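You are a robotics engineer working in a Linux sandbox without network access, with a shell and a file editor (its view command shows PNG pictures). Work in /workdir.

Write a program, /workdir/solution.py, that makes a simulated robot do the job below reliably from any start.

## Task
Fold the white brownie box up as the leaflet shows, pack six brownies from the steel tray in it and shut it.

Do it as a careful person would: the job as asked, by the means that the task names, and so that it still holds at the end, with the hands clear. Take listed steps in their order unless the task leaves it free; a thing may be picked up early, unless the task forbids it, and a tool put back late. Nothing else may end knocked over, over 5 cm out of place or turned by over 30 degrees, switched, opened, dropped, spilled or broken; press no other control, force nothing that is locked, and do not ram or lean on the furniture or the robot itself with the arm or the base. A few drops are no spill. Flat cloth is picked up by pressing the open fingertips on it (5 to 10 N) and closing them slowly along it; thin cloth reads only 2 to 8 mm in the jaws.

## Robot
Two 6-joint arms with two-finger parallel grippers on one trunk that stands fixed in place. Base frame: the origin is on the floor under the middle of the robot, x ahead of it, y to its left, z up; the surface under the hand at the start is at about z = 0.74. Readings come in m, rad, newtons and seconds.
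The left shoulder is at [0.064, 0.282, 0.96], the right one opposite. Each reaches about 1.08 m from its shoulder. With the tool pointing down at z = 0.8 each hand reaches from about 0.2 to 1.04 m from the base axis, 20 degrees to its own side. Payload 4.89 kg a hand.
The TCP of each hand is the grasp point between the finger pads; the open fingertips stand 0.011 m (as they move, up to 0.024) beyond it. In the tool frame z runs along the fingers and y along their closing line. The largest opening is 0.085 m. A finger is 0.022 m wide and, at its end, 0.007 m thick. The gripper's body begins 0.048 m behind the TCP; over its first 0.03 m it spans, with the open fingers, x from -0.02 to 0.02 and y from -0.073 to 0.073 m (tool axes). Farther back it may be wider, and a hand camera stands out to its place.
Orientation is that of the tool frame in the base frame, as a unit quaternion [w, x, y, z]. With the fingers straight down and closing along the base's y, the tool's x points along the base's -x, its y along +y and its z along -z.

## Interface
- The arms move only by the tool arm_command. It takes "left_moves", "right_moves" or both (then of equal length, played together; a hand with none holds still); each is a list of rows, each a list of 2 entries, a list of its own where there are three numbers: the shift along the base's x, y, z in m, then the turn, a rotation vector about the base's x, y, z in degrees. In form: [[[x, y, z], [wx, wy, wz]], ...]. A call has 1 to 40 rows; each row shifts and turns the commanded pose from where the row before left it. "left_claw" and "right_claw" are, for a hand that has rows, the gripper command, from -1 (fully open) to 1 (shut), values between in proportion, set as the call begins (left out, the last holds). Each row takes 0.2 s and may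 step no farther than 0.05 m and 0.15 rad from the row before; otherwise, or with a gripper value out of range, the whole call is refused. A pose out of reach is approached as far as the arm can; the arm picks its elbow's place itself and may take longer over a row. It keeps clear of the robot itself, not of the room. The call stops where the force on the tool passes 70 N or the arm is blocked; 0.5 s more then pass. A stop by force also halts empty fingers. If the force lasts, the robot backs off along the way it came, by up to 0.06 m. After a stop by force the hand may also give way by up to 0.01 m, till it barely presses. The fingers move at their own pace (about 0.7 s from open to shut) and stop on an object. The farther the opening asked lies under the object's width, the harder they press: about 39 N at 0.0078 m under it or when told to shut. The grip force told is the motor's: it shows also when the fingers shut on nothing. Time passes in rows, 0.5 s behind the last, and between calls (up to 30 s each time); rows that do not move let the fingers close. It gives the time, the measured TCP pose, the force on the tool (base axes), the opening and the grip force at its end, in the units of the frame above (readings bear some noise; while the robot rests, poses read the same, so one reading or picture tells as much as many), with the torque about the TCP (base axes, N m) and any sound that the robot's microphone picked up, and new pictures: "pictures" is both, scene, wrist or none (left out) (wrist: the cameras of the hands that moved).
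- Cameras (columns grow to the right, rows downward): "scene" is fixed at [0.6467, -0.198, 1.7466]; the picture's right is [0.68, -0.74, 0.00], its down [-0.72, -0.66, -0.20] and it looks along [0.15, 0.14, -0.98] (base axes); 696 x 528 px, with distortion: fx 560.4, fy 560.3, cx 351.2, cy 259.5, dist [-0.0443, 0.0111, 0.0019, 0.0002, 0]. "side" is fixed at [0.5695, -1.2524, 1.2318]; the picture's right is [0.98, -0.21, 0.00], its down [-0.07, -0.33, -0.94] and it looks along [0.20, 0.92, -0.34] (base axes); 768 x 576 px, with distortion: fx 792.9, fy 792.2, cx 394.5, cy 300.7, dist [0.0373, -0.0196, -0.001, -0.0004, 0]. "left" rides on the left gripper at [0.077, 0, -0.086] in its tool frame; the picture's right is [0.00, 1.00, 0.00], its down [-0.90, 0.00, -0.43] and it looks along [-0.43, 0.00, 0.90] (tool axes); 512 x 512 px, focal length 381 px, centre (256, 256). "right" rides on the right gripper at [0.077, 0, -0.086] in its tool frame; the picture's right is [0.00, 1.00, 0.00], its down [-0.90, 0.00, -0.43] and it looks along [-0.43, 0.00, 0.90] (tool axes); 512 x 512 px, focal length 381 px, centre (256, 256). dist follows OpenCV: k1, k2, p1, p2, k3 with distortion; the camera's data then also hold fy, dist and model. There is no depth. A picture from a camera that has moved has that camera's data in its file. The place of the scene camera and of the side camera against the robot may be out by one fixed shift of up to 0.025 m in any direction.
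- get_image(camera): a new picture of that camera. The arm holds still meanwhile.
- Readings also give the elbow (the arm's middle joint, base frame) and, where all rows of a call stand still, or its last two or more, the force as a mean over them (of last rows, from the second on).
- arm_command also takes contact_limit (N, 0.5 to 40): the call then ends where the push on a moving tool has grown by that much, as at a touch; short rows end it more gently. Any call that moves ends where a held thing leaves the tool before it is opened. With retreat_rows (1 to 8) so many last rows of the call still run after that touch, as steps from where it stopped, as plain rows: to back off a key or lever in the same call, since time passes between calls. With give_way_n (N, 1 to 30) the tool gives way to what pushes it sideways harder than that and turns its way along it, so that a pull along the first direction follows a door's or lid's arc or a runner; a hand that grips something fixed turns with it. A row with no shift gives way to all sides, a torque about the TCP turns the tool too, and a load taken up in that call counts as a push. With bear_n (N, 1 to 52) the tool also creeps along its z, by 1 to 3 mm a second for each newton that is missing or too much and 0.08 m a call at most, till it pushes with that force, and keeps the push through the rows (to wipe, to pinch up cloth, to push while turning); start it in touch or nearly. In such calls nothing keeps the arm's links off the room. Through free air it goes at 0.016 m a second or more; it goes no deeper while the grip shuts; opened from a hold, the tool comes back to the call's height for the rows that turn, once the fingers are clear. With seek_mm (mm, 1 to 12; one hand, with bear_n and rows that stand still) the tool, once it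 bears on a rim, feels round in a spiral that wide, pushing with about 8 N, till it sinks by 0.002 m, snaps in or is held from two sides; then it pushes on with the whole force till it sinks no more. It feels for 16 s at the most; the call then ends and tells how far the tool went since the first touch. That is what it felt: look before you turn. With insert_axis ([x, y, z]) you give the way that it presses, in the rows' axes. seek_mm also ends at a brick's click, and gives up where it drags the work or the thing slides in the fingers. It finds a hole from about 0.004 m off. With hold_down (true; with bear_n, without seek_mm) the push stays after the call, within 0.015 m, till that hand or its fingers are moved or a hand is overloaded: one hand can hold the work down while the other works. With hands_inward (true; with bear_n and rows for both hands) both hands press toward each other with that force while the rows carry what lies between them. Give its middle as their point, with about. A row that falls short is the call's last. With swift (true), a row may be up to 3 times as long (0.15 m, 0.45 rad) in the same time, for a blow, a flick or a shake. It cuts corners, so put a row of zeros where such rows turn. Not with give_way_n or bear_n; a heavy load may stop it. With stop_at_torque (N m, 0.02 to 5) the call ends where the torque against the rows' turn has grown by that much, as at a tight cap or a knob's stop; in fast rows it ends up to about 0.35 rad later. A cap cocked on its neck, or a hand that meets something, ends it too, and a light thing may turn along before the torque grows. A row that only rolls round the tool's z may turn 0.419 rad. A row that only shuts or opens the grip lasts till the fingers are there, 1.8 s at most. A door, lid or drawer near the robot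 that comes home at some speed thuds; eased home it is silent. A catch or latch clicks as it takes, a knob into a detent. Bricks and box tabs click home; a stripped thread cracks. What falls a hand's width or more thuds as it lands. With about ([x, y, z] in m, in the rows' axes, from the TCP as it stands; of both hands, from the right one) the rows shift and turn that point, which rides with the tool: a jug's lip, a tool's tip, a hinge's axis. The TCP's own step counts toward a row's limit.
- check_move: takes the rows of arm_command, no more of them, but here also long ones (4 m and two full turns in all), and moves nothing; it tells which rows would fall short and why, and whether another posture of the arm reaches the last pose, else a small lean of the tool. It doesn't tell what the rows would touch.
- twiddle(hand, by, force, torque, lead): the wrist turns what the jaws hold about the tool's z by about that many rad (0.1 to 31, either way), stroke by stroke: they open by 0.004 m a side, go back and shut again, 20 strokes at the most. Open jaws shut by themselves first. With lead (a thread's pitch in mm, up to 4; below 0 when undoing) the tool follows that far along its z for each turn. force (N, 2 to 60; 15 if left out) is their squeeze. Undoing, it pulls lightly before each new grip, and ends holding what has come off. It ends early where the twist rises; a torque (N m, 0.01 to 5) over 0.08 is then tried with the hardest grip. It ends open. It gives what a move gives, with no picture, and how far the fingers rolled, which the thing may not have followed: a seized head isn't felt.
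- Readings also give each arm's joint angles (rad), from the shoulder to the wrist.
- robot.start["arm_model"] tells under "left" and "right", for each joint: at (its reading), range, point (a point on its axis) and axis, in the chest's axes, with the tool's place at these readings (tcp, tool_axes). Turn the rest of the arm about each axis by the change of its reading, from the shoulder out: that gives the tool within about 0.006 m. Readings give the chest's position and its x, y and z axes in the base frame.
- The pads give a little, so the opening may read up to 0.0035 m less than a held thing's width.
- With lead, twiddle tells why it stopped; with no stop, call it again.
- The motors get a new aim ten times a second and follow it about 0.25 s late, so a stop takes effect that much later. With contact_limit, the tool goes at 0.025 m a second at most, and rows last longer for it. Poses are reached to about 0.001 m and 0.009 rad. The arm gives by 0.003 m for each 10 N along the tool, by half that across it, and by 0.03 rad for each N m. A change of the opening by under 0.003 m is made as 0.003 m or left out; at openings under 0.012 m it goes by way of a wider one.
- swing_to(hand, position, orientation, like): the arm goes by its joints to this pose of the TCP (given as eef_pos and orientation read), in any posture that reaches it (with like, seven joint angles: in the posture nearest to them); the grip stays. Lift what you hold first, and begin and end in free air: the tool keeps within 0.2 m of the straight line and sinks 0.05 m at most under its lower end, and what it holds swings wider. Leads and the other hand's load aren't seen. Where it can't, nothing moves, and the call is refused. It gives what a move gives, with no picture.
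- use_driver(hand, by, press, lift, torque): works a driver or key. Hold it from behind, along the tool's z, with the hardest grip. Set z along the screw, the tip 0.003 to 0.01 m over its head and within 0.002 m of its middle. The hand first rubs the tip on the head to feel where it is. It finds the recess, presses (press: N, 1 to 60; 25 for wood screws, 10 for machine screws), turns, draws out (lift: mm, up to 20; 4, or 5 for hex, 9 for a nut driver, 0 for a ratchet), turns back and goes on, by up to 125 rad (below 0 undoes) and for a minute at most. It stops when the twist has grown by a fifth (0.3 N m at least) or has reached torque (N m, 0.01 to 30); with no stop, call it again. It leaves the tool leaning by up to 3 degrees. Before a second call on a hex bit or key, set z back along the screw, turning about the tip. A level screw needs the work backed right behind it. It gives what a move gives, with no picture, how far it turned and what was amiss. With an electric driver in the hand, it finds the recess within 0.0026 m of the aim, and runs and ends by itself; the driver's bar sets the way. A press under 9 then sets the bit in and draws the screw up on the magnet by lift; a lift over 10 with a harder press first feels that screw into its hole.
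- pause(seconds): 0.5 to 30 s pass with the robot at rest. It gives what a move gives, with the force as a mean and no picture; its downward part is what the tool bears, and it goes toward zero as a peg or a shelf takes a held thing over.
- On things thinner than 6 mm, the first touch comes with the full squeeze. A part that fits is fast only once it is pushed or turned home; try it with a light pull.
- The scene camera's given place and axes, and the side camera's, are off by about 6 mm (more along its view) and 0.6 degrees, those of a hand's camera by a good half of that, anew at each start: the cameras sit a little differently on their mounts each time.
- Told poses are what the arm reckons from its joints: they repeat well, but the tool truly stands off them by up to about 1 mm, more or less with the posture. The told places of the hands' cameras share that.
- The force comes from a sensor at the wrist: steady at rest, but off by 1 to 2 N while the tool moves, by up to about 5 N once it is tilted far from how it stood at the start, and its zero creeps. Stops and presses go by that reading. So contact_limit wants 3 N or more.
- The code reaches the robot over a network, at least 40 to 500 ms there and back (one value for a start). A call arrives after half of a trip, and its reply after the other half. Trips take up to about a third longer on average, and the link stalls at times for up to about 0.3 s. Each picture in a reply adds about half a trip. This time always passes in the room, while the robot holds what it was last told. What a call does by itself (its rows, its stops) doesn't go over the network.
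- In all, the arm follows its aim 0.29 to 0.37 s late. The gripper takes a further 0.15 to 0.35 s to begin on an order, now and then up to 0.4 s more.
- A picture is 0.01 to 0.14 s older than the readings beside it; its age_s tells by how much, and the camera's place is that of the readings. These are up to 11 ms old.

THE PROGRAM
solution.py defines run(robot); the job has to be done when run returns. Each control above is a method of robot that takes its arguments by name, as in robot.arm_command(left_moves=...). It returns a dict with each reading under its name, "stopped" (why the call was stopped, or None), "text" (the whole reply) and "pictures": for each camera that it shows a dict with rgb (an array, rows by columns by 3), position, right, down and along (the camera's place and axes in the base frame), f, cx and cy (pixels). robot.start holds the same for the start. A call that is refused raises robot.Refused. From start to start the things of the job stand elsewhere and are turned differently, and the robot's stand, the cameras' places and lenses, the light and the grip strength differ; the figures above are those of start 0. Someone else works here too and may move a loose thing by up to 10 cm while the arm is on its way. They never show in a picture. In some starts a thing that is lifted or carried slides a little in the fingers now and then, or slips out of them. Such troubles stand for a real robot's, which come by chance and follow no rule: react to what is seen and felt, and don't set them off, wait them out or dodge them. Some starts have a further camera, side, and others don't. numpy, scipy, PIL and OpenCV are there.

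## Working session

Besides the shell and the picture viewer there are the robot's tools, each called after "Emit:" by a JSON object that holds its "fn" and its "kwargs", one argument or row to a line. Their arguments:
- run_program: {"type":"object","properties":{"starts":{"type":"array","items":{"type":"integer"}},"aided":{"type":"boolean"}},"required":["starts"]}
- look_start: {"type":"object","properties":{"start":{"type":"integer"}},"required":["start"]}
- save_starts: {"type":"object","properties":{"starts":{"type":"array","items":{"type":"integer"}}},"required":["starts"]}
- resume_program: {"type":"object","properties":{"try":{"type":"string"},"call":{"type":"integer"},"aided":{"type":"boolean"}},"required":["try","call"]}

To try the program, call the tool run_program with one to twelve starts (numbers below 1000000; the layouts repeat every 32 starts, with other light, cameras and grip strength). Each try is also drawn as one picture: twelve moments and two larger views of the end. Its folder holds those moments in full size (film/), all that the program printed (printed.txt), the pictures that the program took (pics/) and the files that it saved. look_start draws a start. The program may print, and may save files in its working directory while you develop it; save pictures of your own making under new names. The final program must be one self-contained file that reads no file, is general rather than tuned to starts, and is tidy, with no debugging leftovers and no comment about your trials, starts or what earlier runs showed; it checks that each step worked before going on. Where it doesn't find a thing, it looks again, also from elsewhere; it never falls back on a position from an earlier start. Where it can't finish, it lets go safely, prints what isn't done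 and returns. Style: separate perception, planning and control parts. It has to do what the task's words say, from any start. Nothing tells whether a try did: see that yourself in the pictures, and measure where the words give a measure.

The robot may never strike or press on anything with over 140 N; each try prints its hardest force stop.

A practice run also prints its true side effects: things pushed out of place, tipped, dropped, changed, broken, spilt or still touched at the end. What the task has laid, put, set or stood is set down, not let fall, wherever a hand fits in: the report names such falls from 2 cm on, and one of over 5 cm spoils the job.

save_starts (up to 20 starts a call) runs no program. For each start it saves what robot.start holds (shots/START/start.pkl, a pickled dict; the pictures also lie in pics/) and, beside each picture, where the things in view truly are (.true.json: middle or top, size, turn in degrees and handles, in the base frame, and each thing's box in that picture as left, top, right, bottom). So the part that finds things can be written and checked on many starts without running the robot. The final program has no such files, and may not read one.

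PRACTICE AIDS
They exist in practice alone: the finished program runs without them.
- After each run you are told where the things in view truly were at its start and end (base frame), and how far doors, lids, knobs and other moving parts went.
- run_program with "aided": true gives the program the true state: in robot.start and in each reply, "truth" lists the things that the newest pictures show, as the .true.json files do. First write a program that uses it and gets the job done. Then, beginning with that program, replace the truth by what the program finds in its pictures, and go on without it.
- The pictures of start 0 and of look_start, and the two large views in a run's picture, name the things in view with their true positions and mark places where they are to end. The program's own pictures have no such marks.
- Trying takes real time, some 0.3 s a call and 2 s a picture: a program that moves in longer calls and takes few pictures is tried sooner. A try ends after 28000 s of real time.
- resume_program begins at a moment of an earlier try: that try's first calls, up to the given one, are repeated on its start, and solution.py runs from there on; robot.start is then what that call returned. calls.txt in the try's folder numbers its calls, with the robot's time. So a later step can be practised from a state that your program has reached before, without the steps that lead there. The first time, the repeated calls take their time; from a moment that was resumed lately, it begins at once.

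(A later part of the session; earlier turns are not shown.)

```bash
cd /workdir && sed -n 520,1050p solution.py
```

```text
        best[radius < 0.028] = 0
    return found


def sees_held_brownie(view, tool):
    """Whether a brownie's hue shows between the fingertips of the hand that took the view."""
    ticks = np.arange(-0.06, 0.06, 0.002)
    grid = grid_of(ticks, ticks, tip_length(BROWNIE[0]) - 0.014)
    return np.nanmean(cocoa_map(view, tool @ grid)[abs(grid[..., :2]).max(-1) < 0.009]) > 0.1


def looks_shut(view, box):
    """No brownie shows, and both side walls' rims do: a raised lid or a stray wing hides them."""
    across, along = np.arange(-2, 3) * 0.001, np.arange(0, 0.075, 0.002)
    for s in SIGN.values():
        rim = grid_of(s * SIDE_U + across, along, SIDE_HEIGHT)
        if not np.percentile(view.sample(view.flutes, view.project(box @ rim)), 25, 1).max() > 0.15:
            return False
    return not find_brownies(view, box.p[2] + CARD, box.p, 0.12)


# ======================================================================================
# Planning: poses and paths of the hands, in the box frame unless told otherwise
# ======================================================================================

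DOWN = np.diag([-1.0, 1.0, -1.0])
EDGE_U = -0.045          # where the table ends under the blank while it is folded
STRADDLE = 0.056         # opening of the fingers round the front wall,
WALL_PINCH = 0.034       # and round both front wall and inner wall,
FORK = 0.0055            # and round a single panel, which they turn without squeezing,
CLASP = 0.06             # and round the corner of lid and back wall,
BROWNIE_FREE = 0.046     # and round a brownie
BROWNIE_GRIPS = np.linspace(0.035, 0.0322, 5)      # a narrower grip would crush it
EAR_SPLAY = -40          # where the ears rest after their side wall has been folded right over
DRAG_SLIP = 1.14         # fingertips slide a little on card that they drag
TIPPING_SLIDE = 0.013    # a blank that is tipped over the edge slides this far toward it
SLOTS = [vec(u, v, CARD) for u in (0.049, 0, -0.049) for v in (-0.031, 0.0275)]
SPARE_SLOTS = [vec(u, v, CARD) for u, v in product(np.linspace(0.052, -0.052, 14), repeat=2)]


def axes(spin=0, lean=0, toward=90):
    """Tool axes: fingers down and closing along v, spun about z, the wrist leaned to a bearing."""
    return turn((-sin(toward), cos(toward), 0), lean) @ turn(Z, spin) @ DOWN


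BEHIND = axes(0, 42, -90)
FRONT = axes(0, 42, 90)


def hand_at(tip, R, opening=0):
    """The TCP pose that has the middle between the fingertips at this point."""
    return Pose(tip - tip_length(opening) * R[:, 2], R)


def lowest(tool, opening=0):
    return (tool @ finger_points(opening))[:, 2].min()


def standing(u, v, z, R, opening=0):
    """The pose whose lowest fingertip corner is on the level z."""
    tool = hand_at(vec(u, v, z), R, opening)
    return tool.shifted((z - lowest(tool, opening)) * Z)


def drawn_back(tool, by):
    return tool.shifted(-by * tool.R[:, 2])


def raised_to(tool, height):
    return tool.shifted(max(0, height - tool.p[2]) * Z)


def viewpoint(target, standoff, R):
    """The pose from which the hand's camera sees the target, clear of the fingers."""
    return Pose(target - R @ (CAMERA.p + standoff * vec(-sin(15), 0, cos(15))), R)


def against(name, folds, spot, R, by=(0, 0, 0), floor=0.003, opening=0):
    """The pose in which the fingers touch a panel's outside at about this spot of it.

    "by" is the part of the fingers that does so, in the tool's axes from the tip.
    """
    panel = panel_poses(folds)[name]
    tool = hand_at(panel @ vec(*spot, 0) - R @ by, R, opening)
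    points = finger_points(opening)
    points = panel.inverse() @ tool @ points[points[:, 1] * by[1] >= 0]
    depth = points[inside_outline(points, PANELS[name].outline), 2].max()
    tool = tool.shifted(-depth * panel.R[:, 2])
    return drawn_back(tool, max(0, floor - lowest(tool, opening)) / -R[2, 2])


def steps(start, end, step=10):
    return np.linspace(start, end, int(np.ceil(abs(end - start) / step)) + 1)


def tray_corners(brownies):
    """The corners of the tray under two rows of three brownies, in the base frame."""
    places = np.array([brownie.p[:2] for brownie in brownies])
    directions = np.linalg.svd(places - places.mean(0))[2]
    return places.mean(0) + (TRAY / 2 * [(1, 1), (1, -1), (-1, -1), (-1, 1)]) @ directions


def work_place(box, table_edge, tray):
    """Where the blank is folded: square to the table, clear of the tray, partly over the edge."""
    return Pose.flat(table_edge - EDGE_U, tray[:, 1].min() - 0.24, box.p[2], 0)


def packing_place(box, table_edge, tray):
    """Where the box is packed and shut: wholly on the table, next to the tray."""
    return Pose((table_edge + 0.1, tray[:, 1].min() - 0.155, box.p[2]))


def squaring_push(yaw):
    """A push on the flat blank's near edge that turns it back by this angle: path and effect."""
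    # Pushed at one end, it swings about a point beyond its middle.
    u, v, centre = (-0.082, 0.174, -0.21) if yaw > 0 else (-0.1265, -0.26, 0.11)
    touch = standing(u - FINGER_HALF_WIDTH, v, 0.0012, axes())
    swings = [Pose.about(centre * V, Z, -angle) for angle in steps(0, yaw, 5)]
    return [touch.shifted(-0.008 * U)] + [swing @ touch for swing in swings], swings[-1]


def side_arc(name, start, end, lean=0, rake=0):
    """Folds a side wall. While it is low, the fingers lean outward as a ramp under its rim."""
    s, path = side_of(name), []
    for angle in steps(start, end):
        radius = np.interp(angle, [90, 140], [SIDE_HEIGHT, 0.044])
        overlap = np.interp(angle, [90, 140], [0.018, 0])
        R = turn(s * V, np.interp(angle, [35, 90], [lean, 0])) @ axes(0, rake, -90)
        tool = against(name, {name: angle}, (s * (SIDE_U + radius), -0.045), R,
                       (s * FINGER_HALF_WIDTH, 0, -overlap), floor=0.003 if s > 0 else -1)
        path.append(tool.shifted(np.interp(angle, [125, 150], [0, -0.006]) * Z))
    return path


def far_side_lift(lean, rake):
    """Down beyond the far side wall, in under its rim when the blank is tipped, and up with it."""
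    arc = side_arc("far side", 30, 110, lean, rake) + side_arc("far side", 110, 50, 0, rake)
    ramp = standing(SIDE_U + 0.046 - 0.0001 * lean, -0.045, 0.003, arc[0].R)
    return [ramp.shifted(vec(0.022, 0, 0.04)), ramp.shifted(0.022 * U), ramp] + arc


def ear_twist(name, start, end):
    """Astride an ear from above, the fingers turn it and at once keep its side wall upright."""
    s, e = side_of(name), 1 if "front" in name else -1
    square = hand_at(vec(s * (SIDE_U - 0.05), e * EAR_V, 0.028), axes(0, 15, 90 - 90 * s), FORK)
    return [Pose.about(vec(s * SIDE_U, e * EAR_V, 0), s * e * Z, angle - 90) @ square
            for angle in steps(start, end, 8)]


def front_wall_arc(edge_u):
    """From under the inner wall's overhanging corner till the front wall stands."""
    end = INNER_START + INNER_HEIGHT
    return [against("inner wall", {"front wall": angle},
                    (np.interp(angle, [20, 90], [edge_u - 0.026, -0.02]), end),
                    axes(0, np.interp(angle, [20, 80], [42, 30])), (0, -FINGER_BACK, -0.018), -1)
            for angle in steps(-5, 90, 9)]


def rolled(over):
    top = np.interp(over, [0, 130, 180], [0, 95, 90])
    return {"front wall": 90, "wall top": top, "inner wall": over - top}


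def roll_over(over, opening=None):
    """One fingertip on the inner wall when it is so far over, the other outside the front wall."""
    R = axes(0, np.interp(over, [85, 130], [30, 0]))
    tip = panel_poses(rolled(over))["inner wall"] @ vec(-0.01, INNER_START + 0.036, 0)
    opening = opening or (WALL_V + CARD / 2 - tip[1]) / R[1, 1]
    return hand_at(tip + opening / 2 * R[:, 1], R, opening), opening


def wall_pinch():
    """The fingers upright round both walls, the outer one on the front wall."""
    return hand_at(vec(-0.01, WALL_V + CARD / 2 - WALL_PINCH / 2, 0.006), axes(), WALL_PINCH)


def back_wall_arc(start, end):
    """The fingers carry the lid up by the corner of its near wing, which is off the table."""
    return [against("near wing", {"back wall": min(angle, 90), "lid": max(angle - 90, 0)},
                    (-0.096, np.interp(angle, [30, 70], [-0.305, -0.285])), BEHIND,
                    (0, FINGER_BACK, np.interp(angle, [30, 70], [-0.02, 0])), -1)
            for angle in steps(start, end, 8)]


def astride(name, folds, tip, opening):
    """The fingers on both sides of a wing or the flap, come from the lid's free end."""
    return panel_poses(folds)[name] @ hand_at(vec(*tip), np.column_stack([-U, Z, V]), opening)


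def twist_path(name, folds):
    """Astride a wing or the flap, the fingers turn it over and back to where it then rests."""
    if name == "flap":
        spot, over = (0, LID_END - 0.018), 115
    else:
        spot, over = (side_of(name) * (WING_U + 0.032), -0.274), 110
    return [astride(name, {**folds, name: angle}, (*spot, CARD / 2), FORK)
            for angle in (*steps(folds.get(name, 0), over), *steps(over, over - 55))]


def wing_push(name, wall, angle):
    """The side of the shut fingers on a wing, when the back wall and the wing have these angles."""
    s = side_of(name)
    radius = np.interp(angle, [90, 140], [WING_HEIGHT, 0.035])
    overlap = np.interp(angle, [90, 140], [0.018, 0])
    flat = against(name, {name: angle}, (s * (WING_U + radius), -0.222), axes(),
                   (s * FINGER_HALF_WIDTH, 0, -overlap))
    return panel_poses({"back wall": wall})["lid"] @ flat


def wing_crease(name, wall):
    """Stands a wing up, takes the lid down to the table by it, and there folds it right over."""
    return ([wing_push(name, wall, angle) for angle in steps(20, 98)]
            + [wing_push(name, angle, 98) for angle in steps(wall, 0)]
            + [wing_push(name, 0, angle) for angle in steps(98, 178)])


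def beyond_walls(points):
    """How far the points are beyond the inner faces of the box's walls; below 0 inside."""
    return np.max(abs(points[..., :2] - (0, -0.0017)) - 0.085, -1)


def is_packed(brownie):
    """Whether it lies in the box and leaves room for the wings and the flap."""
    corners = brownie @ (BROWNIE * list(product((-0.5, 0.5), (-0.5, 0.5), (0,))))
    return beyond_walls(corners).max() < -0.01


def is_clear(slot, brownie):
    """Whether another brownie fits in this slot beside it."""
    spread = BROWNIE[0] / 2 * (abs(cos(brownie.yaw)) + abs(sin(brownie.yaw)))
    return abs(brownie.p - slot).max() > BROWNIE[0] / 2 + spread + 0.002


def finger_room(tool, brownies):
    """The least gap between the fingers, open round a brownie, and other brownies or the walls."""
    points = tool @ finger_points(BROWNIE_FREE)
    low = points[points[:, 2] < WALL_HEIGHT]
    inside = beyond_walls(tool.p) < 0
    gaps = [-beyond_walls(low).max() - 0.001 if inside else beyond_walls(low).min() - 0.012]
    low = points[points[:, 2] < BROWNIE[2] + TRAY_FLOOR]
    gaps += [abs(brownie.inverse() @ low)[:, :2].max(1).min() - BROWNIE[0] / 2
             for brownie in brownies]
    return min(gaps)


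def transfers(brownie, others, spins):
    """Pairs of poses in which a hand could take this brownie and set it down in a free slot."""
    for lean in (8, 15, 22):
        hold = standing(0, 0, 0.003, axes(0, lean, 180), BROWNIE_GRIPS[-1])
        takes = (Pose.flat(*brownie.p, wrap(brownie.yaw, 90) + spin) @ hold for spin in spins)
        leaves = (Pose.flat(*slot, spin).shifted(0.0005 * Z) @ hold
                  for spin in (0, -90) for slot in SLOTS + SPARE_SLOTS
                  if all(is_clear(slot, other) for other in others))
        leave = next((pose for pose in leaves if finger_room(pose, others) > 0), None)
        yield from ((take, leave) for take in takes if leave and finger_room(take, others) > 0)


def flap_lift(flap, wall):
    """The shut fingers under the bent flap, by which they lift the lid."""
    radius = np.interp(wall + flap, [40, 60], [FLAP_HEIGHT, 0.022])
    overlap = np.interp(wall + flap, [40, 60], [0.022, 0.004])
    return against("flap", {"back wall": wall, "flap": flap}, (0, LID_END - radius), BEHIND,
                   (0, FINGER_BACK, -overlap))


def lid_push(angle):
    """The shut fingers behind the lid; low down on it they keep the back wall upright."""
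    radius = np.interp(angle, [45, 85], [LID_LENGTH - 0.02, 0.018])
    by = (0, np.interp(angle, [90, 138], [FINGER_END, 0]), 0)
    folds = {"back wall": min(angle, 90), "lid": max(angle - 90, 0)}
    return against("lid", folds, (0, LID_START - radius), BEHIND, by)


def lid_clasp(angle):
    """One open finger on the lid, when it is folded so far, and the other behind the back wall."""
    radius = CLASP * BEHIND[1, 1] / sin(angle)
    tip = panel_poses({"back wall": 90, "lid": angle})["lid"] @ vec(0, LID_START - radius, 0)
    return hand_at(tip - CLASP / 2 * BEHIND[:, 1], BEHIND, CLASP)


def flap_tuck(lid, flap):
    folds = {"back wall": 90, "lid": lid, "flap": flap}
    return against("flap", folds, (0, LID_END - 0.02), FRONT, (0, -FINGER_END, 0))


# ======================================================================================
# Control
# ======================================================================================

ROW_TIME = 0.2
ROW_TURN = 8.4           # the most that a row may turn
MAX_ROWS = 40
MAX_CALLS = 15           # for one move
FAST, STEADY, SLOW = 0.22, 0.09, 0.04      # speeds in m/s
STILL = [[0, 0, 0], [0, 0, 0]]


class Blocked(Failure):
    """An arm did not get where it was sent."""


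def row_between(a, b):
    spin = Rotation.from_matrix(b.R @ a.R.T).as_rotvec(degrees=True)
    return [(b.p - a.p).tolist(), spin.tolist()]


def subdivide(paths, speed):
    """The poses of the hands after each row, when they pass their waypoints together."""
    stations = []
    for k in range(1, max(map(len, paths.values()))):
        legs = {}
        for hand, path in paths.items():
            start, goal = (path[min(i, len(path) - 1)] for i in (k - 1, k))
            legs[hand] = (start, *np.array(row_between(start, goal)))
        count = 1 + int(max(np.linalg.norm(share) for _, shift, spin in legs.values()
                            for share in (shift / (speed * ROW_TIME), spin / ROW_TURN)))
        stations += [{hand: Pose(start.p + part * shift, turn(spin, part) @ start.R)
                      for hand, (start, shift, spin) in legs.items()}
                     for part in np.arange(1, count + 1) / count]
    return stations


class Rig:
    """Moves the hands through poses in the base frame and takes their pictures."""

    def __init__(self, robot):
        self.robot, self.reading = robot, robot.start
        self.arms = {hand: Arm(robot.start, hand) for hand in HANDS}
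        self.mounts = {hand: np.zeros(6) for hand in HANDS}
        self.aim = {hand: self.pose(hand) for hand in HANDS}
        self.pressing = set()
        self.clicks = 0

    def pose(self, hand):
        w, x, y, z = self.reading[f"{hand}_orientation"]
        return Pose(self.reading[f"{hand}_eef_pos"], Rotation.from_quat([x, y, z, w]).as_matrix())

    def force(self, hand):
        return np.array(self.reading[f"{hand}_wrist_force"])

    def opening(self, hand):
        return self.reading[f"{hand}_grip_width"]

    def grip_force(self, hand):
        return self.reading[f"{hand}_grasp_force"]

    def holds(self, hand):
        return self.grip_force(hand) > 0.45

    def reaches(self, hand, poses):
        return all(self.arms[hand].spare(pose) > 0.012 for pose in poses)

    def view(self, hand, reply):
        bodies = [self.pose(owner) @ hull for owner in HANDS
                  for hull in finger_hulls(self.opening(owner)) + WRIST_HULLS * (owner != hand)]
        return View(reply["pictures"][hand], hand, self.mounts[hand], bodies)

    def look(self, hand):
        return self.view(hand, self.robot.get_image(camera=hand))

    def command(self, rows, openings, **options):
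        """One call of the arms; gives why it stopped early, or None."""
        for hand in rows:
            options[f"{hand}_moves"] = rows[hand]
            if hand in openings:
                claw = np.interp(openings[hand], [0, MAX_OPENING], [1, -1])
                options[f"{hand}_claw"] = float(claw)
        self.reading = self.robot.arm_command(**options)
        stopped = self.reading["stopped"]
        self.clicks += "".join(re.findall(r"heard:.*", self.reading["text"])).count("click")
        for hand in HANDS:
            # A hand that bears on something stands off its aim; a free one is at it.
            crept = "bear_n" in options and hand in rows
            if stopped or crept or np.linalg.norm(self.force(hand)) < 3:
                self.aim[hand] = self.pose(hand)
        return stopped

    def move(self, paths, speed=FAST, openings=(), **options):
        """Takes the hands through their poses together; True if a touch ended that."""
        for hand in self.pressing & set(paths):
            self.ease_off(hand)
        stations = subdivide({hand: [self.aim[hand]] + paths[hand] for hand in paths}, speed)
        for _ in range(MAX_CALLS):
            batch, stations = stations[:MAX_ROWS], stations[MAX_ROWS:]
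            rows = {hand: [row_between(a[hand], b[hand]) for a, b in zip([self.aim] + batch, batch)]
                    for hand in paths}
            self.aim.update(batch[-1])
            stopped = self.command(rows, openings, **options)
            if stopped and "left the tool" in stopped:
                # Card that springs off the fingers and cake that gives both count as lost.
                done = int(re.search(r"stopped in row (\d+)", self.reading["text"]).group(1))
                stations = batch[done - 1:] + stations
            elif stopped and "contact_limit" in options:
                return True
            elif stopped or "out of reach" in self.reading["text"]:
                raise Blocked(f"an arm did not get there ({stopped or 'out of reach'})")
            if not stations:
                return False
            onward = {hand: [self.aim[hand], stations[0][hand]] for hand in paths}
            stations = subdivide(onward, 1.1 * speed) + stations[1:]
        raise Blocked("an arm keeps being stopped")

    def wait(self, seconds):
        self.reading = self.robot.pause(seconds=seconds)

    def grip(self, hand, opening):
        self.command({hand: [STILL]}, {hand: opening})

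    def settled_force(self, hand):
        """The grip force once the fingers are at rest; on a soft thing they may hunt a while."""
        openings, forces = [], []
        for _ in range(12):
            self.wait(0.5)
            openings.append(self.opening(hand))
            forces.append(self.grip_force(hand))
            if len(openings) >= 3 and np.ptp(openings[-3:]) < 0.0007:
                break
        return np.mean(forces[-3:])

    def take_gently(self, hand, openings):
        """Holds a soft thing with the first of these openings at which it is felt, if any."""
        for opening in openings:
            # The gripper makes no small steps, so each try begins from farther open.
            self.grip(hand, opening + 0.006)
            self.grip(hand, opening)
            if self.settled_force(hand) > 0.65:
                return True
        return False

    def squeeze(self, hand, thickness):
        """Shuts the fingers hard, which takes a while; True if they then hold this thickness."""
        self.grip(hand, 0.003)
        for _ in range(8):
            self.wait(1)
            if self.opening(hand) < thickness + 0.0015:
                return self.opening(hand) > thickness - 0.0015
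        return False

    def wipe(self, hand, shift, force):
        """Moves a hand by this shift while it bears on what is under it."""
        self.command({hand: [STILL] * 2}, {}, bear_n=force)
        self.move({hand: [self.aim[hand].shifted(shift)]}, STEADY, bear_n=force)
        self.ease_off(hand)

    def press_down(self, hand, force):
        """Bears straight down with this force, and keeps it up till the hand is moved again."""
        self.pressing.add(hand)
        for _ in range(5):
            self.command({hand: [STILL] * 5}, {}, bear_n=force, insert_axis=[0, 0, -1],
                         hold_down=True)
            if self.force(hand)[2] > 0.85 * force:
                return
        raise Failure(f"the {hand} hand found nothing to press on")

    def ease_off(self, hand):
        """Lifts a pressing hand free; till then its aim lies under the surface."""
        self.pressing.discard(hand)
        self.command({hand: [[[0, 0, 0.01], [0, 0, 0]]] * 3}, {})
        self.aim[hand] = self.pose(hand)

    def let_go(self):
        """Loosens both hands and draws them back along their fingers, as far as they will go."""
        for hand in HANDS:
            with suppress(Blocked, self.robot.Refused):
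                for _ in range(4):
                    if self.holds(hand) and self.opening(hand) > 0.001:
                        self.grip(hand, self.opening(hand) + 0.015)
                self.move({hand: [drawn_back(self.pose(hand), 0.09)]}, STEADY, contact_limit=20)


# ======================================================================================
# The job
# ======================================================================================

TRIES = 3
SETTING_TIME = 4         # seconds for which a crease is held so that it sets
CARRY_HEIGHT = 0.067     # lift that takes a brownie over the walls
GOOD_MATCH = 0.57        # share of the box's edges that a picture has to show
SIDES = [f"{side} side" for side in SIGN]
BACK_EARS = [f"{side} back ear" for side in SIGN]
FRONT_EARS = [f"{side} front ear" for side in SIGN]
LID_PARTS = ["near wing", "far wing", "flap"]
FOLD_RANGES = {"side": (0, 120), "ear": (-60, 110), "wall": (0, 70), "wing": (0, 120),
               "flap": (0, 110)}


class Job:
    """The steps of the job, and what is known of the box: its place and its folds."""

    def __init__(self, robot):
        self.rig = Rig(robot)
        self.box = Pose.flat(*WORK_AREA, TABLE_HEIGHT, 0)
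        self.folds = {}
        self.table_edge = self.tray = None

    # ---- moves in the box frame ----

    def go(self, speed=FAST, openings=(), left=None, right=None, **options):
        paths = {hand: [self.box @ pose for pose in path]
                 for hand, path in zip(HANDS, (left, right)) if path}
        return self.rig.move(paths, speed, openings, **options)

    def here(self, hand):
        return self.box.inverse() @ self.rig.aim[hand]

    def hop(self, hand, goal, height):
        """A path up to this height of the TCP, across, and down to the goal."""
        return [raised_to(self.here(hand), height), raised_to(goal, height), goal]

    def rise(self, hand, height, speed=FAST):
        self.go(speed, **{hand: [raised_to(self.here(hand), height)]})

    def descend(self, hand, goal, height, opening=0):
        """Hops over the goal and goes down to it, feeling its way wherever card could be."""
        clear = 0.012 + (WALL_HEIGHT if self.folds else CARD)
        above = goal.shifted(max(0.012, clear - lowest(goal, opening)) * Z)
        self.go(openings={hand: opening}, **{hand: self.hop(hand, above, height)})
        if self.go(SLOW, contact_limit=12, **{hand: [goal]}):
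            raise Blocked(f"something is in the {hand} hand's way")

    def within_reach(self, hand, choices):
        """The first of these paths that the hand can follow."""
        for path in choices:
            if self.rig.reaches(hand, [self.box @ pose for pose in path]):
                return path
        raise Failure(f"the work is out of the {hand} hand's reach")

    def left_over(self, u, v, least_lean=30):
        """The left hand standing on the card here, leaned out of the right one's way."""
        poses = (standing(u, v, CARD, axes(toward - 90, lean, toward))
                 for lean in range(least_lean, 46, 5) for toward in (105, 120, 135))
```

```bash
cd /workdir && sed -n 1050,1570p solution.py
```

```text
                 for lean in range(least_lean, 46, 5) for toward in (105, 120, 135))
        return self.within_reach("left", ([pose, pose.shifted(0.07 * Z)] for pose in poses))[0]

    def pin(self, hand, pose, height, gap=0.004, force=30):
        """Pins the box to the table with the shut fingers at this pose, unless they do already."""
        if hand not in self.rig.pressing or distance(self.here(hand), pose) > 0.015:
            self.descend(hand, pose.shifted(gap * Z), height)
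            self.rig.press_down(hand, force)

    def park_left(self):
        self.go(left=self.hop("left", Pose(vec(0, 0.34, 0.22), axes()), 0.14))

    # ---- looking and checking ----

    def refit(self, view, loose=(), span=0, yaw_span=0):
        """Finds the box in a view by all but its loose panels; False if it isn't there.

        It is sought close to where it was, or within the spans if they are given.
        """
        unknown = ["floor"] + [name for other in loose for name in carried_by(other)]
        if "inner wall" in self.folds:
            unknown += FRONT_EARS
        model = self.folds, [name for name in PANELS if name not in unknown]
        rough = search_box(view, self.box, *model, span, yaw_span, 0.01) if span else self.box
        guesses = rough, search_box(view, rough, *model, 0.016, 4, 0.004)
        fits = [fit_box([view], guess, *model) for guess in guesses]
        matches = [box_match(view, fit, *model) for fit in fits]
        if max(matches) < GOOD_MATCH:
            return False
        self.box = fits[np.argmax(matches)]
        return True

    def relocate(self, view, loose=()):
        """Finds the box in a view, also if it has been moved; False if it isn't there."""
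        return self.refit(view, loose) or self.refit(view, loose, 0.15, 40)

    def look_from(self, hand, target, standoff):
        """A view of this point, with the hand upright if the arm is long enough for that."""
        yaw = self.box.yaw
        poses = ([viewpoint(target, standoff, axes(-yaw, lean, 150 - yaw))]
                 for lean in (0, 10, 20, 30))
        self.go(openings={hand: MAX_OPENING}, **{hand: self.within_reach(hand, poses)})
        return self.rig.look(hand)

    def locate(self, loose=(), v=-0.08):
        """Looks at the box from above, from several places if need be, and gives the view."""
        self.rise("right", 0.095 if self.folds else 0.04)
        before = self.box
        for standoff, shift in ((0.4, 0), (0.47, 0.07), (0.47, -0.05), (0.47, 0.16)):
            view = self.look_from("right", (v + shift) * V, standoff)
            if self.relocate(view, loose):
                if distance(self.box, before) > 0.03:
                    self.park_left()
                return view
        raise Failure("the box is lost from sight")

    def measure(self, loose):
        """Finds the box, and from two sides the folds of the loose panels."""
        v = -0.2 if "back wall" in loose else -0.08
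        views = [self.locate(loose, v), self.look_from("right", vec(0.11, v, 0), 0.36)]
        for name in loose:
            names = [name, "lid"] if name == "back wall" else [name]
            low, high = FOLD_RANGES[name.split()[-1]]
            angle = measure_fold(views, self.box, self.folds, name, low, high, names)
            self.folds[name] = self.folds.get(name, low) if angle is None else angle

    def fold(self, names, least, action, loose=()):
        """Works on each of these panels till it is seen to rest at the least angle or more."""
        for attempt in range(TRIES + 1):
            slack = [name for name in names if self.folds.get(name, 0) < least]
            if not slack:
                return
            if attempt == TRIES:
                raise Failure(f"the {slack[0]} does not stay folded")
            try:
                for name in slack:
                    action(name)
            except Blocked:
                self.rig.let_go()
            self.measure([*loose, *names])

    def do(self, step):
        """Does a step, and begins it anew after a fresh look if a hand is blocked."""
        for _ in range(TRIES - 1):
            try:
                return step(self)
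            except Blocked:
                self.rig.let_go()
                self.park_left()
                self.locate()
        return step(self)

    # ---- finding things ----

    def find_blank(self):
        """Finds the flat box and gives the view that shows it."""
        view, middle = self.rig.view("right", self.rig.reading), self.box
        for x, y in ((0, 0), (0, 0.15), (0, -0.2), (-0.15, 0), (0.1, 0), (0, 0)):
            if self.refit(view, span=0.24, yaw_span=60):
                return view
            self.box = middle.shifted(vec(x, y, 0))
            view = self.look_from("right", -0.06 * V, 0.44)
        raise Failure("the flat box is not in sight")

    def find_tray(self, guess):
        """Finds the tray, by the brownies on it, at or round this place (base frame)."""
        aim = guess
        for x, y in ((-0.12, 0.05), (0.1, 0.05), (0, 0.15), (0, -0.08), (0, 0)):
            view = self.look_from("left", self.box.inverse() @ aim, 0.38)
            found = find_brownies(view, self.box.p[2] + TRAY_FLOOR, aim, 0.25)
            if len(found) >= BROWNIE_COUNT:
                self.tray = tray_corners(found)
                return
            aim = np.mean([place.p for place in found], 0) if found else guess + vec(x, y, 0)
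            aim = aim + vec(0.02, 0.1 * y, 0)
        raise Failure("the tray with the brownies is not in sight")

    def calibrate(self, views):
        """Learns from views of the blank how the hands' cameras sit on their mounts."""
        self.box = fit_box(views, self.box, {}, PANELS, self.rig.mounts, (16, 10, 5, 3, 2))

    def survey(self):
        views = [self.find_blank()]
        for spin, x in ((80, -0.1), (-80, -0.1), (-80, -0.2), (0, -0.1), (-80, -0.28)):
            before = self.box
            self.rig.move({"right": [viewpoint(before.p + vec(x, -0.08, 0), 0.34, axes(spin))]})
            view = self.rig.look("right")
            self.relocate(view)
            views = views + [view] if distance(self.box, before) < 0.025 else [view]
            if len(views) > 2:
                self.calibrate(views)
                edges = [find_table_edge(view, self.box) for view in views[-2:]]
                if any(edges):
                    self.table_edge = np.mean([edge for edge in edges if edge])
                    break
        else:
            raise Failure("the edge of the table is not in sight")
        self.go(right=[viewpoint(-0.22 * V, 0.34, axes(-self.box.yaw))])
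        before = self.box
        view = self.look_from("left", 0.11 * V, 0.28)
        self.relocate(self.rig.look("right"))
        if distance(self.box, before) > 0.006:
            views = [self.rig.look("right")]
        self.calibrate(views + [view])
        self.find_tray(self.box.p + vec(-0.02, 0.33, 0))

    # ---- sliding the box ----

    def drag(self, shift):
        """Slides the box by this shift (base frame) with the fingertips pressed on its floor."""
        grips = (standing(0.01, -0.065, CARD + 0.002, axes(-self.box.yaw, lean, 200))
                 for lean in (0, 15, 30))
        above, grip = self.within_reach("right", ([pose.shifted(0.04 * Z), pose] for pose in grips))
        self.descend("right", grip, above.p[2])
        self.rig.wipe("right", DRAG_SLIP * shift, 14)
        self.box = self.box.shifted(shift)
        self.locate()

    def square_up(self):
        push, swing = squaring_push(self.box.yaw)
        self.descend("right", push[0], 0.07)
        self.go(SLOW, right=push, contact_limit=8)
        self.box = self.box @ swing
        self.locate()

    def slide_to_edge(self):
        """Lays the blank partly over the table's edge, where fingers get under its panels."""
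        goal = work_place(self.box, self.table_edge, self.tray)
        # It needs room to turn, both from the tray and from the edge.
        room = abs(sin(self.box.yaw)) * vec(0.1, -0.04, 0)
        self.drag(goal.p + room + 0.01 * U - self.box.p)
        for _ in range(3 * TRIES):
            shift = goal.p - self.box.p
            if abs(self.box.yaw) > 2:
                self.square_up()
            elif abs(shift[0]) > 0.004 or not -0.008 < shift[1] < 0.025:
                self.drag(shift)
            else:
                return
        raise Failure("the flat box could not be slid to the table's edge")

    def keep_at_edge(self):
        """Slides the half folded box back to the table's edge if it has been moved away."""
        goal = work_place(self.box, self.table_edge, self.tray).shifted(-TIPPING_SLIDE * U)
        for _ in range(TRIES):
            shift = goal.p - self.box.p
            if abs(shift[0]) > 0.02 or abs(shift[1]) > 0.05:
                self.park_left()
                self.drag(shift)

    def slide_to_tray(self):
        self.park_left()
        self.find_tray(vec(*self.tray.mean(0), self.box.p[2]))
        goal = packing_place(self.box, self.table_edge, self.tray)
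        for _ in range(TRIES):
            self.drag(goal.p - self.box.p)
            if distance(goal, self.box) < 0.02:
                return
        raise Failure("the box could not be slid next to the tray")

    # ---- side walls and ears ----

    def lift_far_side(self, name):
        """The left hand tips the blank over the table's edge, so that the right gets under it."""
        if name in self.folds:
            self.park_left()
            self.slide_to_edge()
        leans = ((30, 0), (30, 42), (25, 42), (20, 45), (15, 45))
        above, beside, ramp, *arc = self.within_reach("right", starmap(far_side_lift, leans))
        tipper = self.left_over(-0.115, 0.06)
        self.go(openings={"left": 0, "right": 0}, right=[above, beside.shifted(0.02 * Z)],
                left=self.hop("left", tipper.shifted(0.015 * Z), 0.08))
        self.go(SLOW, left=[tipper.shifted(vec(0.006, 0, -0.015))], right=[beside])
        self.go(SLOW, left=[self.here("left"), tipper.shifted(vec(0.008, 0, 0.005))], right=[ramp])
        self.box = self.box @ Pose(-TIPPING_SLIDE * U)
        self.pin("left", self.left_over(0, 0.055), 0.06, gap=0.012)
        self.go(STEADY, right=arc)

    def crease_side(self, name):
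        """Folds a side wall right over. The near one is off the table and is taken from below."""
        self.keep_at_edge()
        self.pin("left", self.left_over(0, 0.055), 0.1)
        arc = side_arc(name, -10, 140, 33) if name == "near side" else side_arc(name, 45, 140)
        beside = arc[0].shifted(0.016 * side_of(name) * U)
        self.go(openings={"right": 0}, right=self.hop("right", beside.shifted(0.03 * Z), 0.11))
        self.go(STEADY, right=[beside] + arc)
        self.go(SLOW, right=side_arc(name, 140, 166))
        self.rig.wait(SETTING_TIME)
        self.go(STEADY, right=side_arc(name, 166, 80))

    def raise_sides(self):
        self.fold(["far side"], 35, self.lift_far_side)
        self.fold(SIDES, 88, self.crease_side)

    def twist_ear(self, name):
        self.pin("left", self.left_over(0.005, 0.188, 40), 0.05)
        twist = ear_twist(name, self.folds.get(name, EAR_SPLAY), 153)
        self.descend("right", twist[0], 0.1, 0.035)
        self.rig.grip("right", FORK)
        self.go(STEADY, right=twist)
        self.rig.wait(SETTING_TIME)
        self.go(STEADY, right=ear_twist(name, 153, 92))
        self.rig.grip("right", 0.02)
        self.go(STEADY, right=[self.here("right").shifted(0.045 * Z)])

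    def fold_ears(self):
        for ears in (BACK_EARS, FRONT_EARS):
            self.fold(ears, 74, self.twist_ear, SIDES)

    # ---- front wall ----

    def roll_front_wall(self):
        """Stands the front wall up and rolls the inner wall over the ears, down into the box."""
        self.keep_at_edge()
        self.pin("right", standing(0.005, -0.06, CARD, axes(0, 30, -90)), 0.1)
        arc = front_wall_arc(self.table_edge - (self.box @ (0.2 * V))[0])
        self.go(openings={"left": 0},
                left=self.hop("left", arc[0].shifted(0.025 * V + 0.03 * Z), 0.05))
        self.go(SLOW, left=[arc[0].shifted(0.025 * V)])
        self.go(STEADY, left=arc)
        roll = [roll_over(over, STRADDLE)[0] for over in steps(15, 95)]
        self.go(STEADY, {"left": STRADDLE}, left=roll[:1] * 3)
        self.go(SLOW, left=roll)
        for over in (110, 125, 140):
            pose, opening = roll_over(over)
            self.go(SLOW, {"left": opening}, left=[pose] * 2)
        if self.go(SLOW, left=[wall_pinch()], contact_limit=25):
            raise Blocked("the inner wall does not roll over")

    def squeeze_walls(self):
        """The inner finger draws the tabs over the floor; then both squeeze the walls together."""
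        self.go(SLOW, left=[wall_pinch().shifted(0.032 * V)], contact_limit=25)
        self.go(SLOW, left=[wall_pinch().shifted(0.013 * V)])
        self.rig.ease_off("right")
        if not self.rig.squeeze("left", WALL_TOP + CARD):
            raise Blocked("the inner wall does not come up to the front wall")
        self.folds.update(rolled(180), **dict.fromkeys(SIDES + FRONT_EARS, 90))
        self.rig.grip("left", WALL_PINCH)
        self.rise("left", 0.1, STEADY)
        self.go(left=[self.left_over(0, 0.2).shifted(0.08 * Z)])

    def press_tabs(self, u, force):
        self.locate()
        top = standing(u, WALL_V - 0.005, WALL_HEIGHT + CARD, axes())
        self.pin("right", top, 0.1, force=force)
        self.go(STEADY, right=[self.here("right").shifted(0.03 * Z)])

    def fold_front_wall(self):
        """Folds the double wall till both its tabs have clicked into the floor's slots."""
        for u, force in ((0, 30), (0.045, 36), (-0.02, 42)):
            self.roll_front_wall()
            self.squeeze_walls()
            self.press_tabs(u, force)
            if self.rig.clicks >= 2:
                return
        if not self.rig.clicks:
            raise Failure("the tabs of the inner wall do not click home")

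    # ---- back wall, wings and flap ----

    def pin_by_back_wall(self):
        self.pin("left", self.left_over(0.02, -0.035), 0.1, force=38)

    def lift_back_wall(self, _name):
        self.keep_at_edge()
        arc = back_wall_arc(-4, 104)
        beside = arc[0].shifted(-0.03 * V)
        self.go(openings={"right": 0}, right=self.hop("right", beside.shifted(0.06 * Z), 0.11))
        self.pin_by_back_wall()
        self.go(STEADY, right=[beside] + arc + back_wall_arc(104, 24))
        self.go(right=[self.here("right").shifted(-0.07 * V - 0.02 * U)])

    def raise_back_wall(self):
        self.fold(["back wall"], 20, self.lift_back_wall)

    def twist(self, name):
        """Takes a wing or the flap between the fingers and turns it over and part way back."""
        self.pin_by_back_wall()
        path = twist_path(name, self.folds)
        self.go(openings={"right": 0.05}, right=self.hop("right", drawn_back(path[0], 0.06), 0.2))
        self.go(STEADY, right=path[:1])
        self.rig.grip("right", FORK)
        self.go(STEADY, right=path)
        self.rig.grip("right", 0.016)
        self.go(STEADY, right=[drawn_back(self.here("right"), 0.06)])

    def bend_lid_parts(self):
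        self.fold(LID_PARTS, 42, self.twist, ["back wall"])

    def crease_wing(self, name):
        self.pin_by_back_wall()
        crease = wing_crease(name, self.folds["back wall"])
        beside = crease[0].shifted(side_of(name) * 0.01 * U)
        self.go(openings={"right": 0}, right=self.hop("right", beside, 0.18))
        self.go(STEADY, right=crease)
        self.go(STEADY, right=[wing_push(name, 0, angle) for angle in steps(178, 70)])
        self.folds["back wall"] = 0

    def crease_wings(self):
        self.fold(["far wing", "near wing"], 85, self.crease_wing, ["back wall", "flap"])

    # ---- packing ----

    def brownies_in(self, view, centre, span):
        """The brownies that a view shows round this point; all in the box frame."""
        found = find_brownies(view, self.box.p[2] + TRAY_FLOOR, self.box @ centre, span)
        return [self.box.inverse() @ place for place in found]

    def look_at_brownies(self):
        """The brownies in and round the box, nearest first, from as many places as it takes."""
        tray = self.box.inverse() @ vec(*self.tray.mean(0), self.box.p[2])
        found, box_seen = [], False
        for u, v in ((0.07, 0.12), tray[:2] + (0.04, 0), (0, 0), (0.15, 0.23), (0, 0.25)):
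            view = self.look_from("left", vec(u, v, 0), 0.42)
            box_seen = box_seen or self.relocate(view)
            if box_seen:
                found += [place for place in self.brownies_in(view, vec(u, v, 0), 0.25)
                          if all(distance(place, other) > 0.025 for other in found)]
            if len(found) >= BROWNIE_COUNT:
                break
        return sorted(found, key=lambda place: np.linalg.norm(place.p))

    def plan_transfer(self, brownie, others, spins):
        """Where to take and leave a brownie, and the poses over these; None if there is no way."""
        for poses in transfers(brownie, others, spins):
            poses += tuple(pose.shifted(CARRY_HEIGHT * Z) for pose in poses)
            if self.rig.reaches("left", [self.box @ pose for pose in poses]):
                return poses
        return None

    def has_brownie(self):
        rig = self.rig
        return rig.holds("left") or sees_held_brownie(rig.look("left"), rig.pose("left"))

    def carry(self, take, leave, over_take, over_leave):
        """Takes the gripped brownie over the front wall and sets it down, unless it is lost.

        If something is in the way there, it goes back to where it lay.
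        """
        gate = over_leave.shifted(vec(-leave.p[0], 0.06 - leave.p[1], 0))
        for speed, path in ((STEADY, [over_take]), (FAST, [gate, over_leave])):
            self.go(speed, left=path)
            if not self.has_brownie():
                return
        self.go(SLOW, left=[leave], contact_limit=5)
        if distance(self.here("left"), leave) > 0.012:
            self.go(STEADY, left=[over_leave, gate, over_take])
            self.go(SLOW, left=[take], contact_limit=5)

    def transfer(self, brownie, others, spins):
        """Puts a brownie in the box, unless a close look or a touch shows that it has moved."""
        self.go(left=[self.plan_transfer(brownie, others, spins)[2]])
        seen = [place for place in self.brownies_in(self.rig.look("left"), brownie.p, 0.07)
                if distance(place, brownie) < 0.008]
        plan = seen and self.plan_transfer(seen[0], others, spins)
        if not plan:
            return
        self.rig.grip("left", BROWNIE_FREE)
        self.go(STEADY, left=[plan[0].shifted(0.022 * Z)])
        if not self.go(SLOW, left=[plan[0]], contact_limit=4):
            if self.rig.take_gently("left", BROWNIE_GRIPS):
                self.carry(*plan)
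            self.rig.grip("left", BROWNIE_FREE)
        self.rise("left", 0.1)

    def pack(self):
        aside = viewpoint(-0.1 * V, 0.44, axes(0, 20, -90))
        self.go(openings={"right": MAX_OPENING}, right=[aside])
        packed = misses = -1
        for _ in range(TRIES * BROWNIE_COUNT):
            brownies = self.look_at_brownies()
            before, packed = packed, sum(map(is_packed, brownies))
            misses = 0 if packed > before else misses + 1
            # A brownie that wouldn't come is taken by its other two sides.
            spins = (-90, 90, 0) if misses % 2 else (0, -90, 90)
            for brownie in brownies:
                others = [other for other in brownies if other is not brownie]
                if not is_packed(brownie) and self.plan_transfer(brownie, others, spins):
                    self.transfer(brownie, others, spins)
                    break
            else:
                if sum(beyond_walls(brownie.p) < 0 for brownie in brownies) >= BROWNIE_COUNT:
                    return
        raise Failure("not all brownies are in the box")

    # ---- shutting ----

    def brace(self):
        """Puts the left fingers before the front wall, so that the box can't be pushed away."""
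        stop = against("front wall", self.folds, (0, WALL_V + 0.03), FRONT, (0, -FINGER_END, 0))
        behind = standing(0, LID_END - FLAP_HEIGHT - 0.02, 0.018, BEHIND)
        self.go(openings={"right": 0, "left": 0}, right=self.hop("right", behind, 0.3),
                left=self.hop("left", stop.shifted(0.015 * V), 0.12))
        self.go(STEADY, left=[stop])

    def lift_lid(self):
        """Swings the lid up by its flap and back, after which it rests off the table."""
        lift = [flap_lift(self.folds["flap"], wall) for wall in steps(0, 102, 6)]
        self.go(STEADY, right=[lift[0].shifted(-0.02 * V)] + lift)
        self.go(STEADY, right=lift[:1:-1])
        self.go(STEADY, right=[self.here("right").shifted(-0.04 * V)])

    def lower_lid(self):
        """Pushes the back wall upright and the lid down till its wings are in the box."""
        push = [lid_push(angle) for angle in steps(8, 88, 5)]
        self.go(STEADY, right=[push[0].shifted(-0.05 * V)] + push)
        self.go(SLOW, right=[lid_push(angle) for angle in steps(93, 138, 5)])
        self.rig.grip("right", CLASP)
        self.go(SLOW, right=[lid_clasp(angle) for angle in (56, 60, 66)])

    def tuck_flap(self):
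        """The left hand holds the flap in while the right lowers it behind the front wall."""
        self.go(STEADY, left=[self.here("left").shifted(0.05 * V + 0.01 * Z)])
        self.go(STEADY, left=self.hop("left", flap_tuck(62, 40), 0.17))
        self.go(SLOW, left=[flap_tuck(66, flap) for flap in steps(60, 112)])
        for lid in (72, 76, 80):
            self.go(SLOW, left=[flap_tuck(lid, 112)], right=[lid_clasp(lid)])
        self.go(SLOW, left=[self.here("left").shifted(0.015 * V + 0.003 * Z)])

    def press_lid(self):
        top = standing(0, 0.06, WALL_HEIGHT + CARD, FRONT)
        self.go(STEADY, left=self.hop("left", top.shifted(0.03 * Z), 0.13))
        self.go(SLOW, left=[top.shifted(-0.002 * Z)], contact_limit=15)
        self.rig.wait(SETTING_TIME)
        self.go(STEADY, right=[drawn_back(self.here("right"), 0.08)])

    def is_shut(self):
        """Takes both hands away, gives the lid time to spring up, and looks."""
        self.park_left()
        self.rise("right", 0.3)
        self.folds.update(dict.fromkeys(carried_by("back wall") + BACK_EARS, 90))
        self.rig.wait(SETTING_TIME)
        views = (self.look_from("right", u * U, 0.42) for u in (0.015, 0))
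        return any(self.relocate(view, LID_PARTS + BACK_EARS) and looks_shut(view, self.box)
                   for view in views)

    def shut(self):
        self.park_left()
        for attempt in range(TRIES):
            self.locate(["back wall"] if attempt else [], 0.03 if attempt else -0.08)
            try:
                self.brace()
                if not attempt:
                    self.lift_lid()
                self.lower_lid()
                self.tuck_flap()
                self.press_lid()
            except Blocked:
                self.rig.let_go()
            if self.is_shut():
                return
        raise Failure("the lid does not stay shut")

    STEPS = ((survey, "find the blank and the tray"),
             (slide_to_edge, "slide the blank to the table's edge"),
             (raise_sides, "raise the side walls"),
             (fold_ears, "fold the ears in"),
             (fold_front_wall, "roll the front wall over the ears and lock it"),
             (raise_back_wall, "raise the back wall"),
             (bend_lid_parts, "bend the lid's flap and wings"),
             (crease_wings, "stand the lid's wings up"),
             (slide_to_tray, "slide the box next to the tray"),
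             (pack, "pack the six brownies"),
             (shut, "shut the lid"))


def run(robot):
    job = Job(robot)
    for k, (step, _) in enumerate(Job.STEPS):
        try:
            job.do(step)
        except (Failure, robot.Refused) as trouble:
            job.rig.let_go()
            print(f"Stopped: {trouble}.")
            print(f"Not done: {'; '.join(text for _, text in Job.STEPS[k:])}.")
            return
    print("The box is folded, packed with six brownies and shut.")
```

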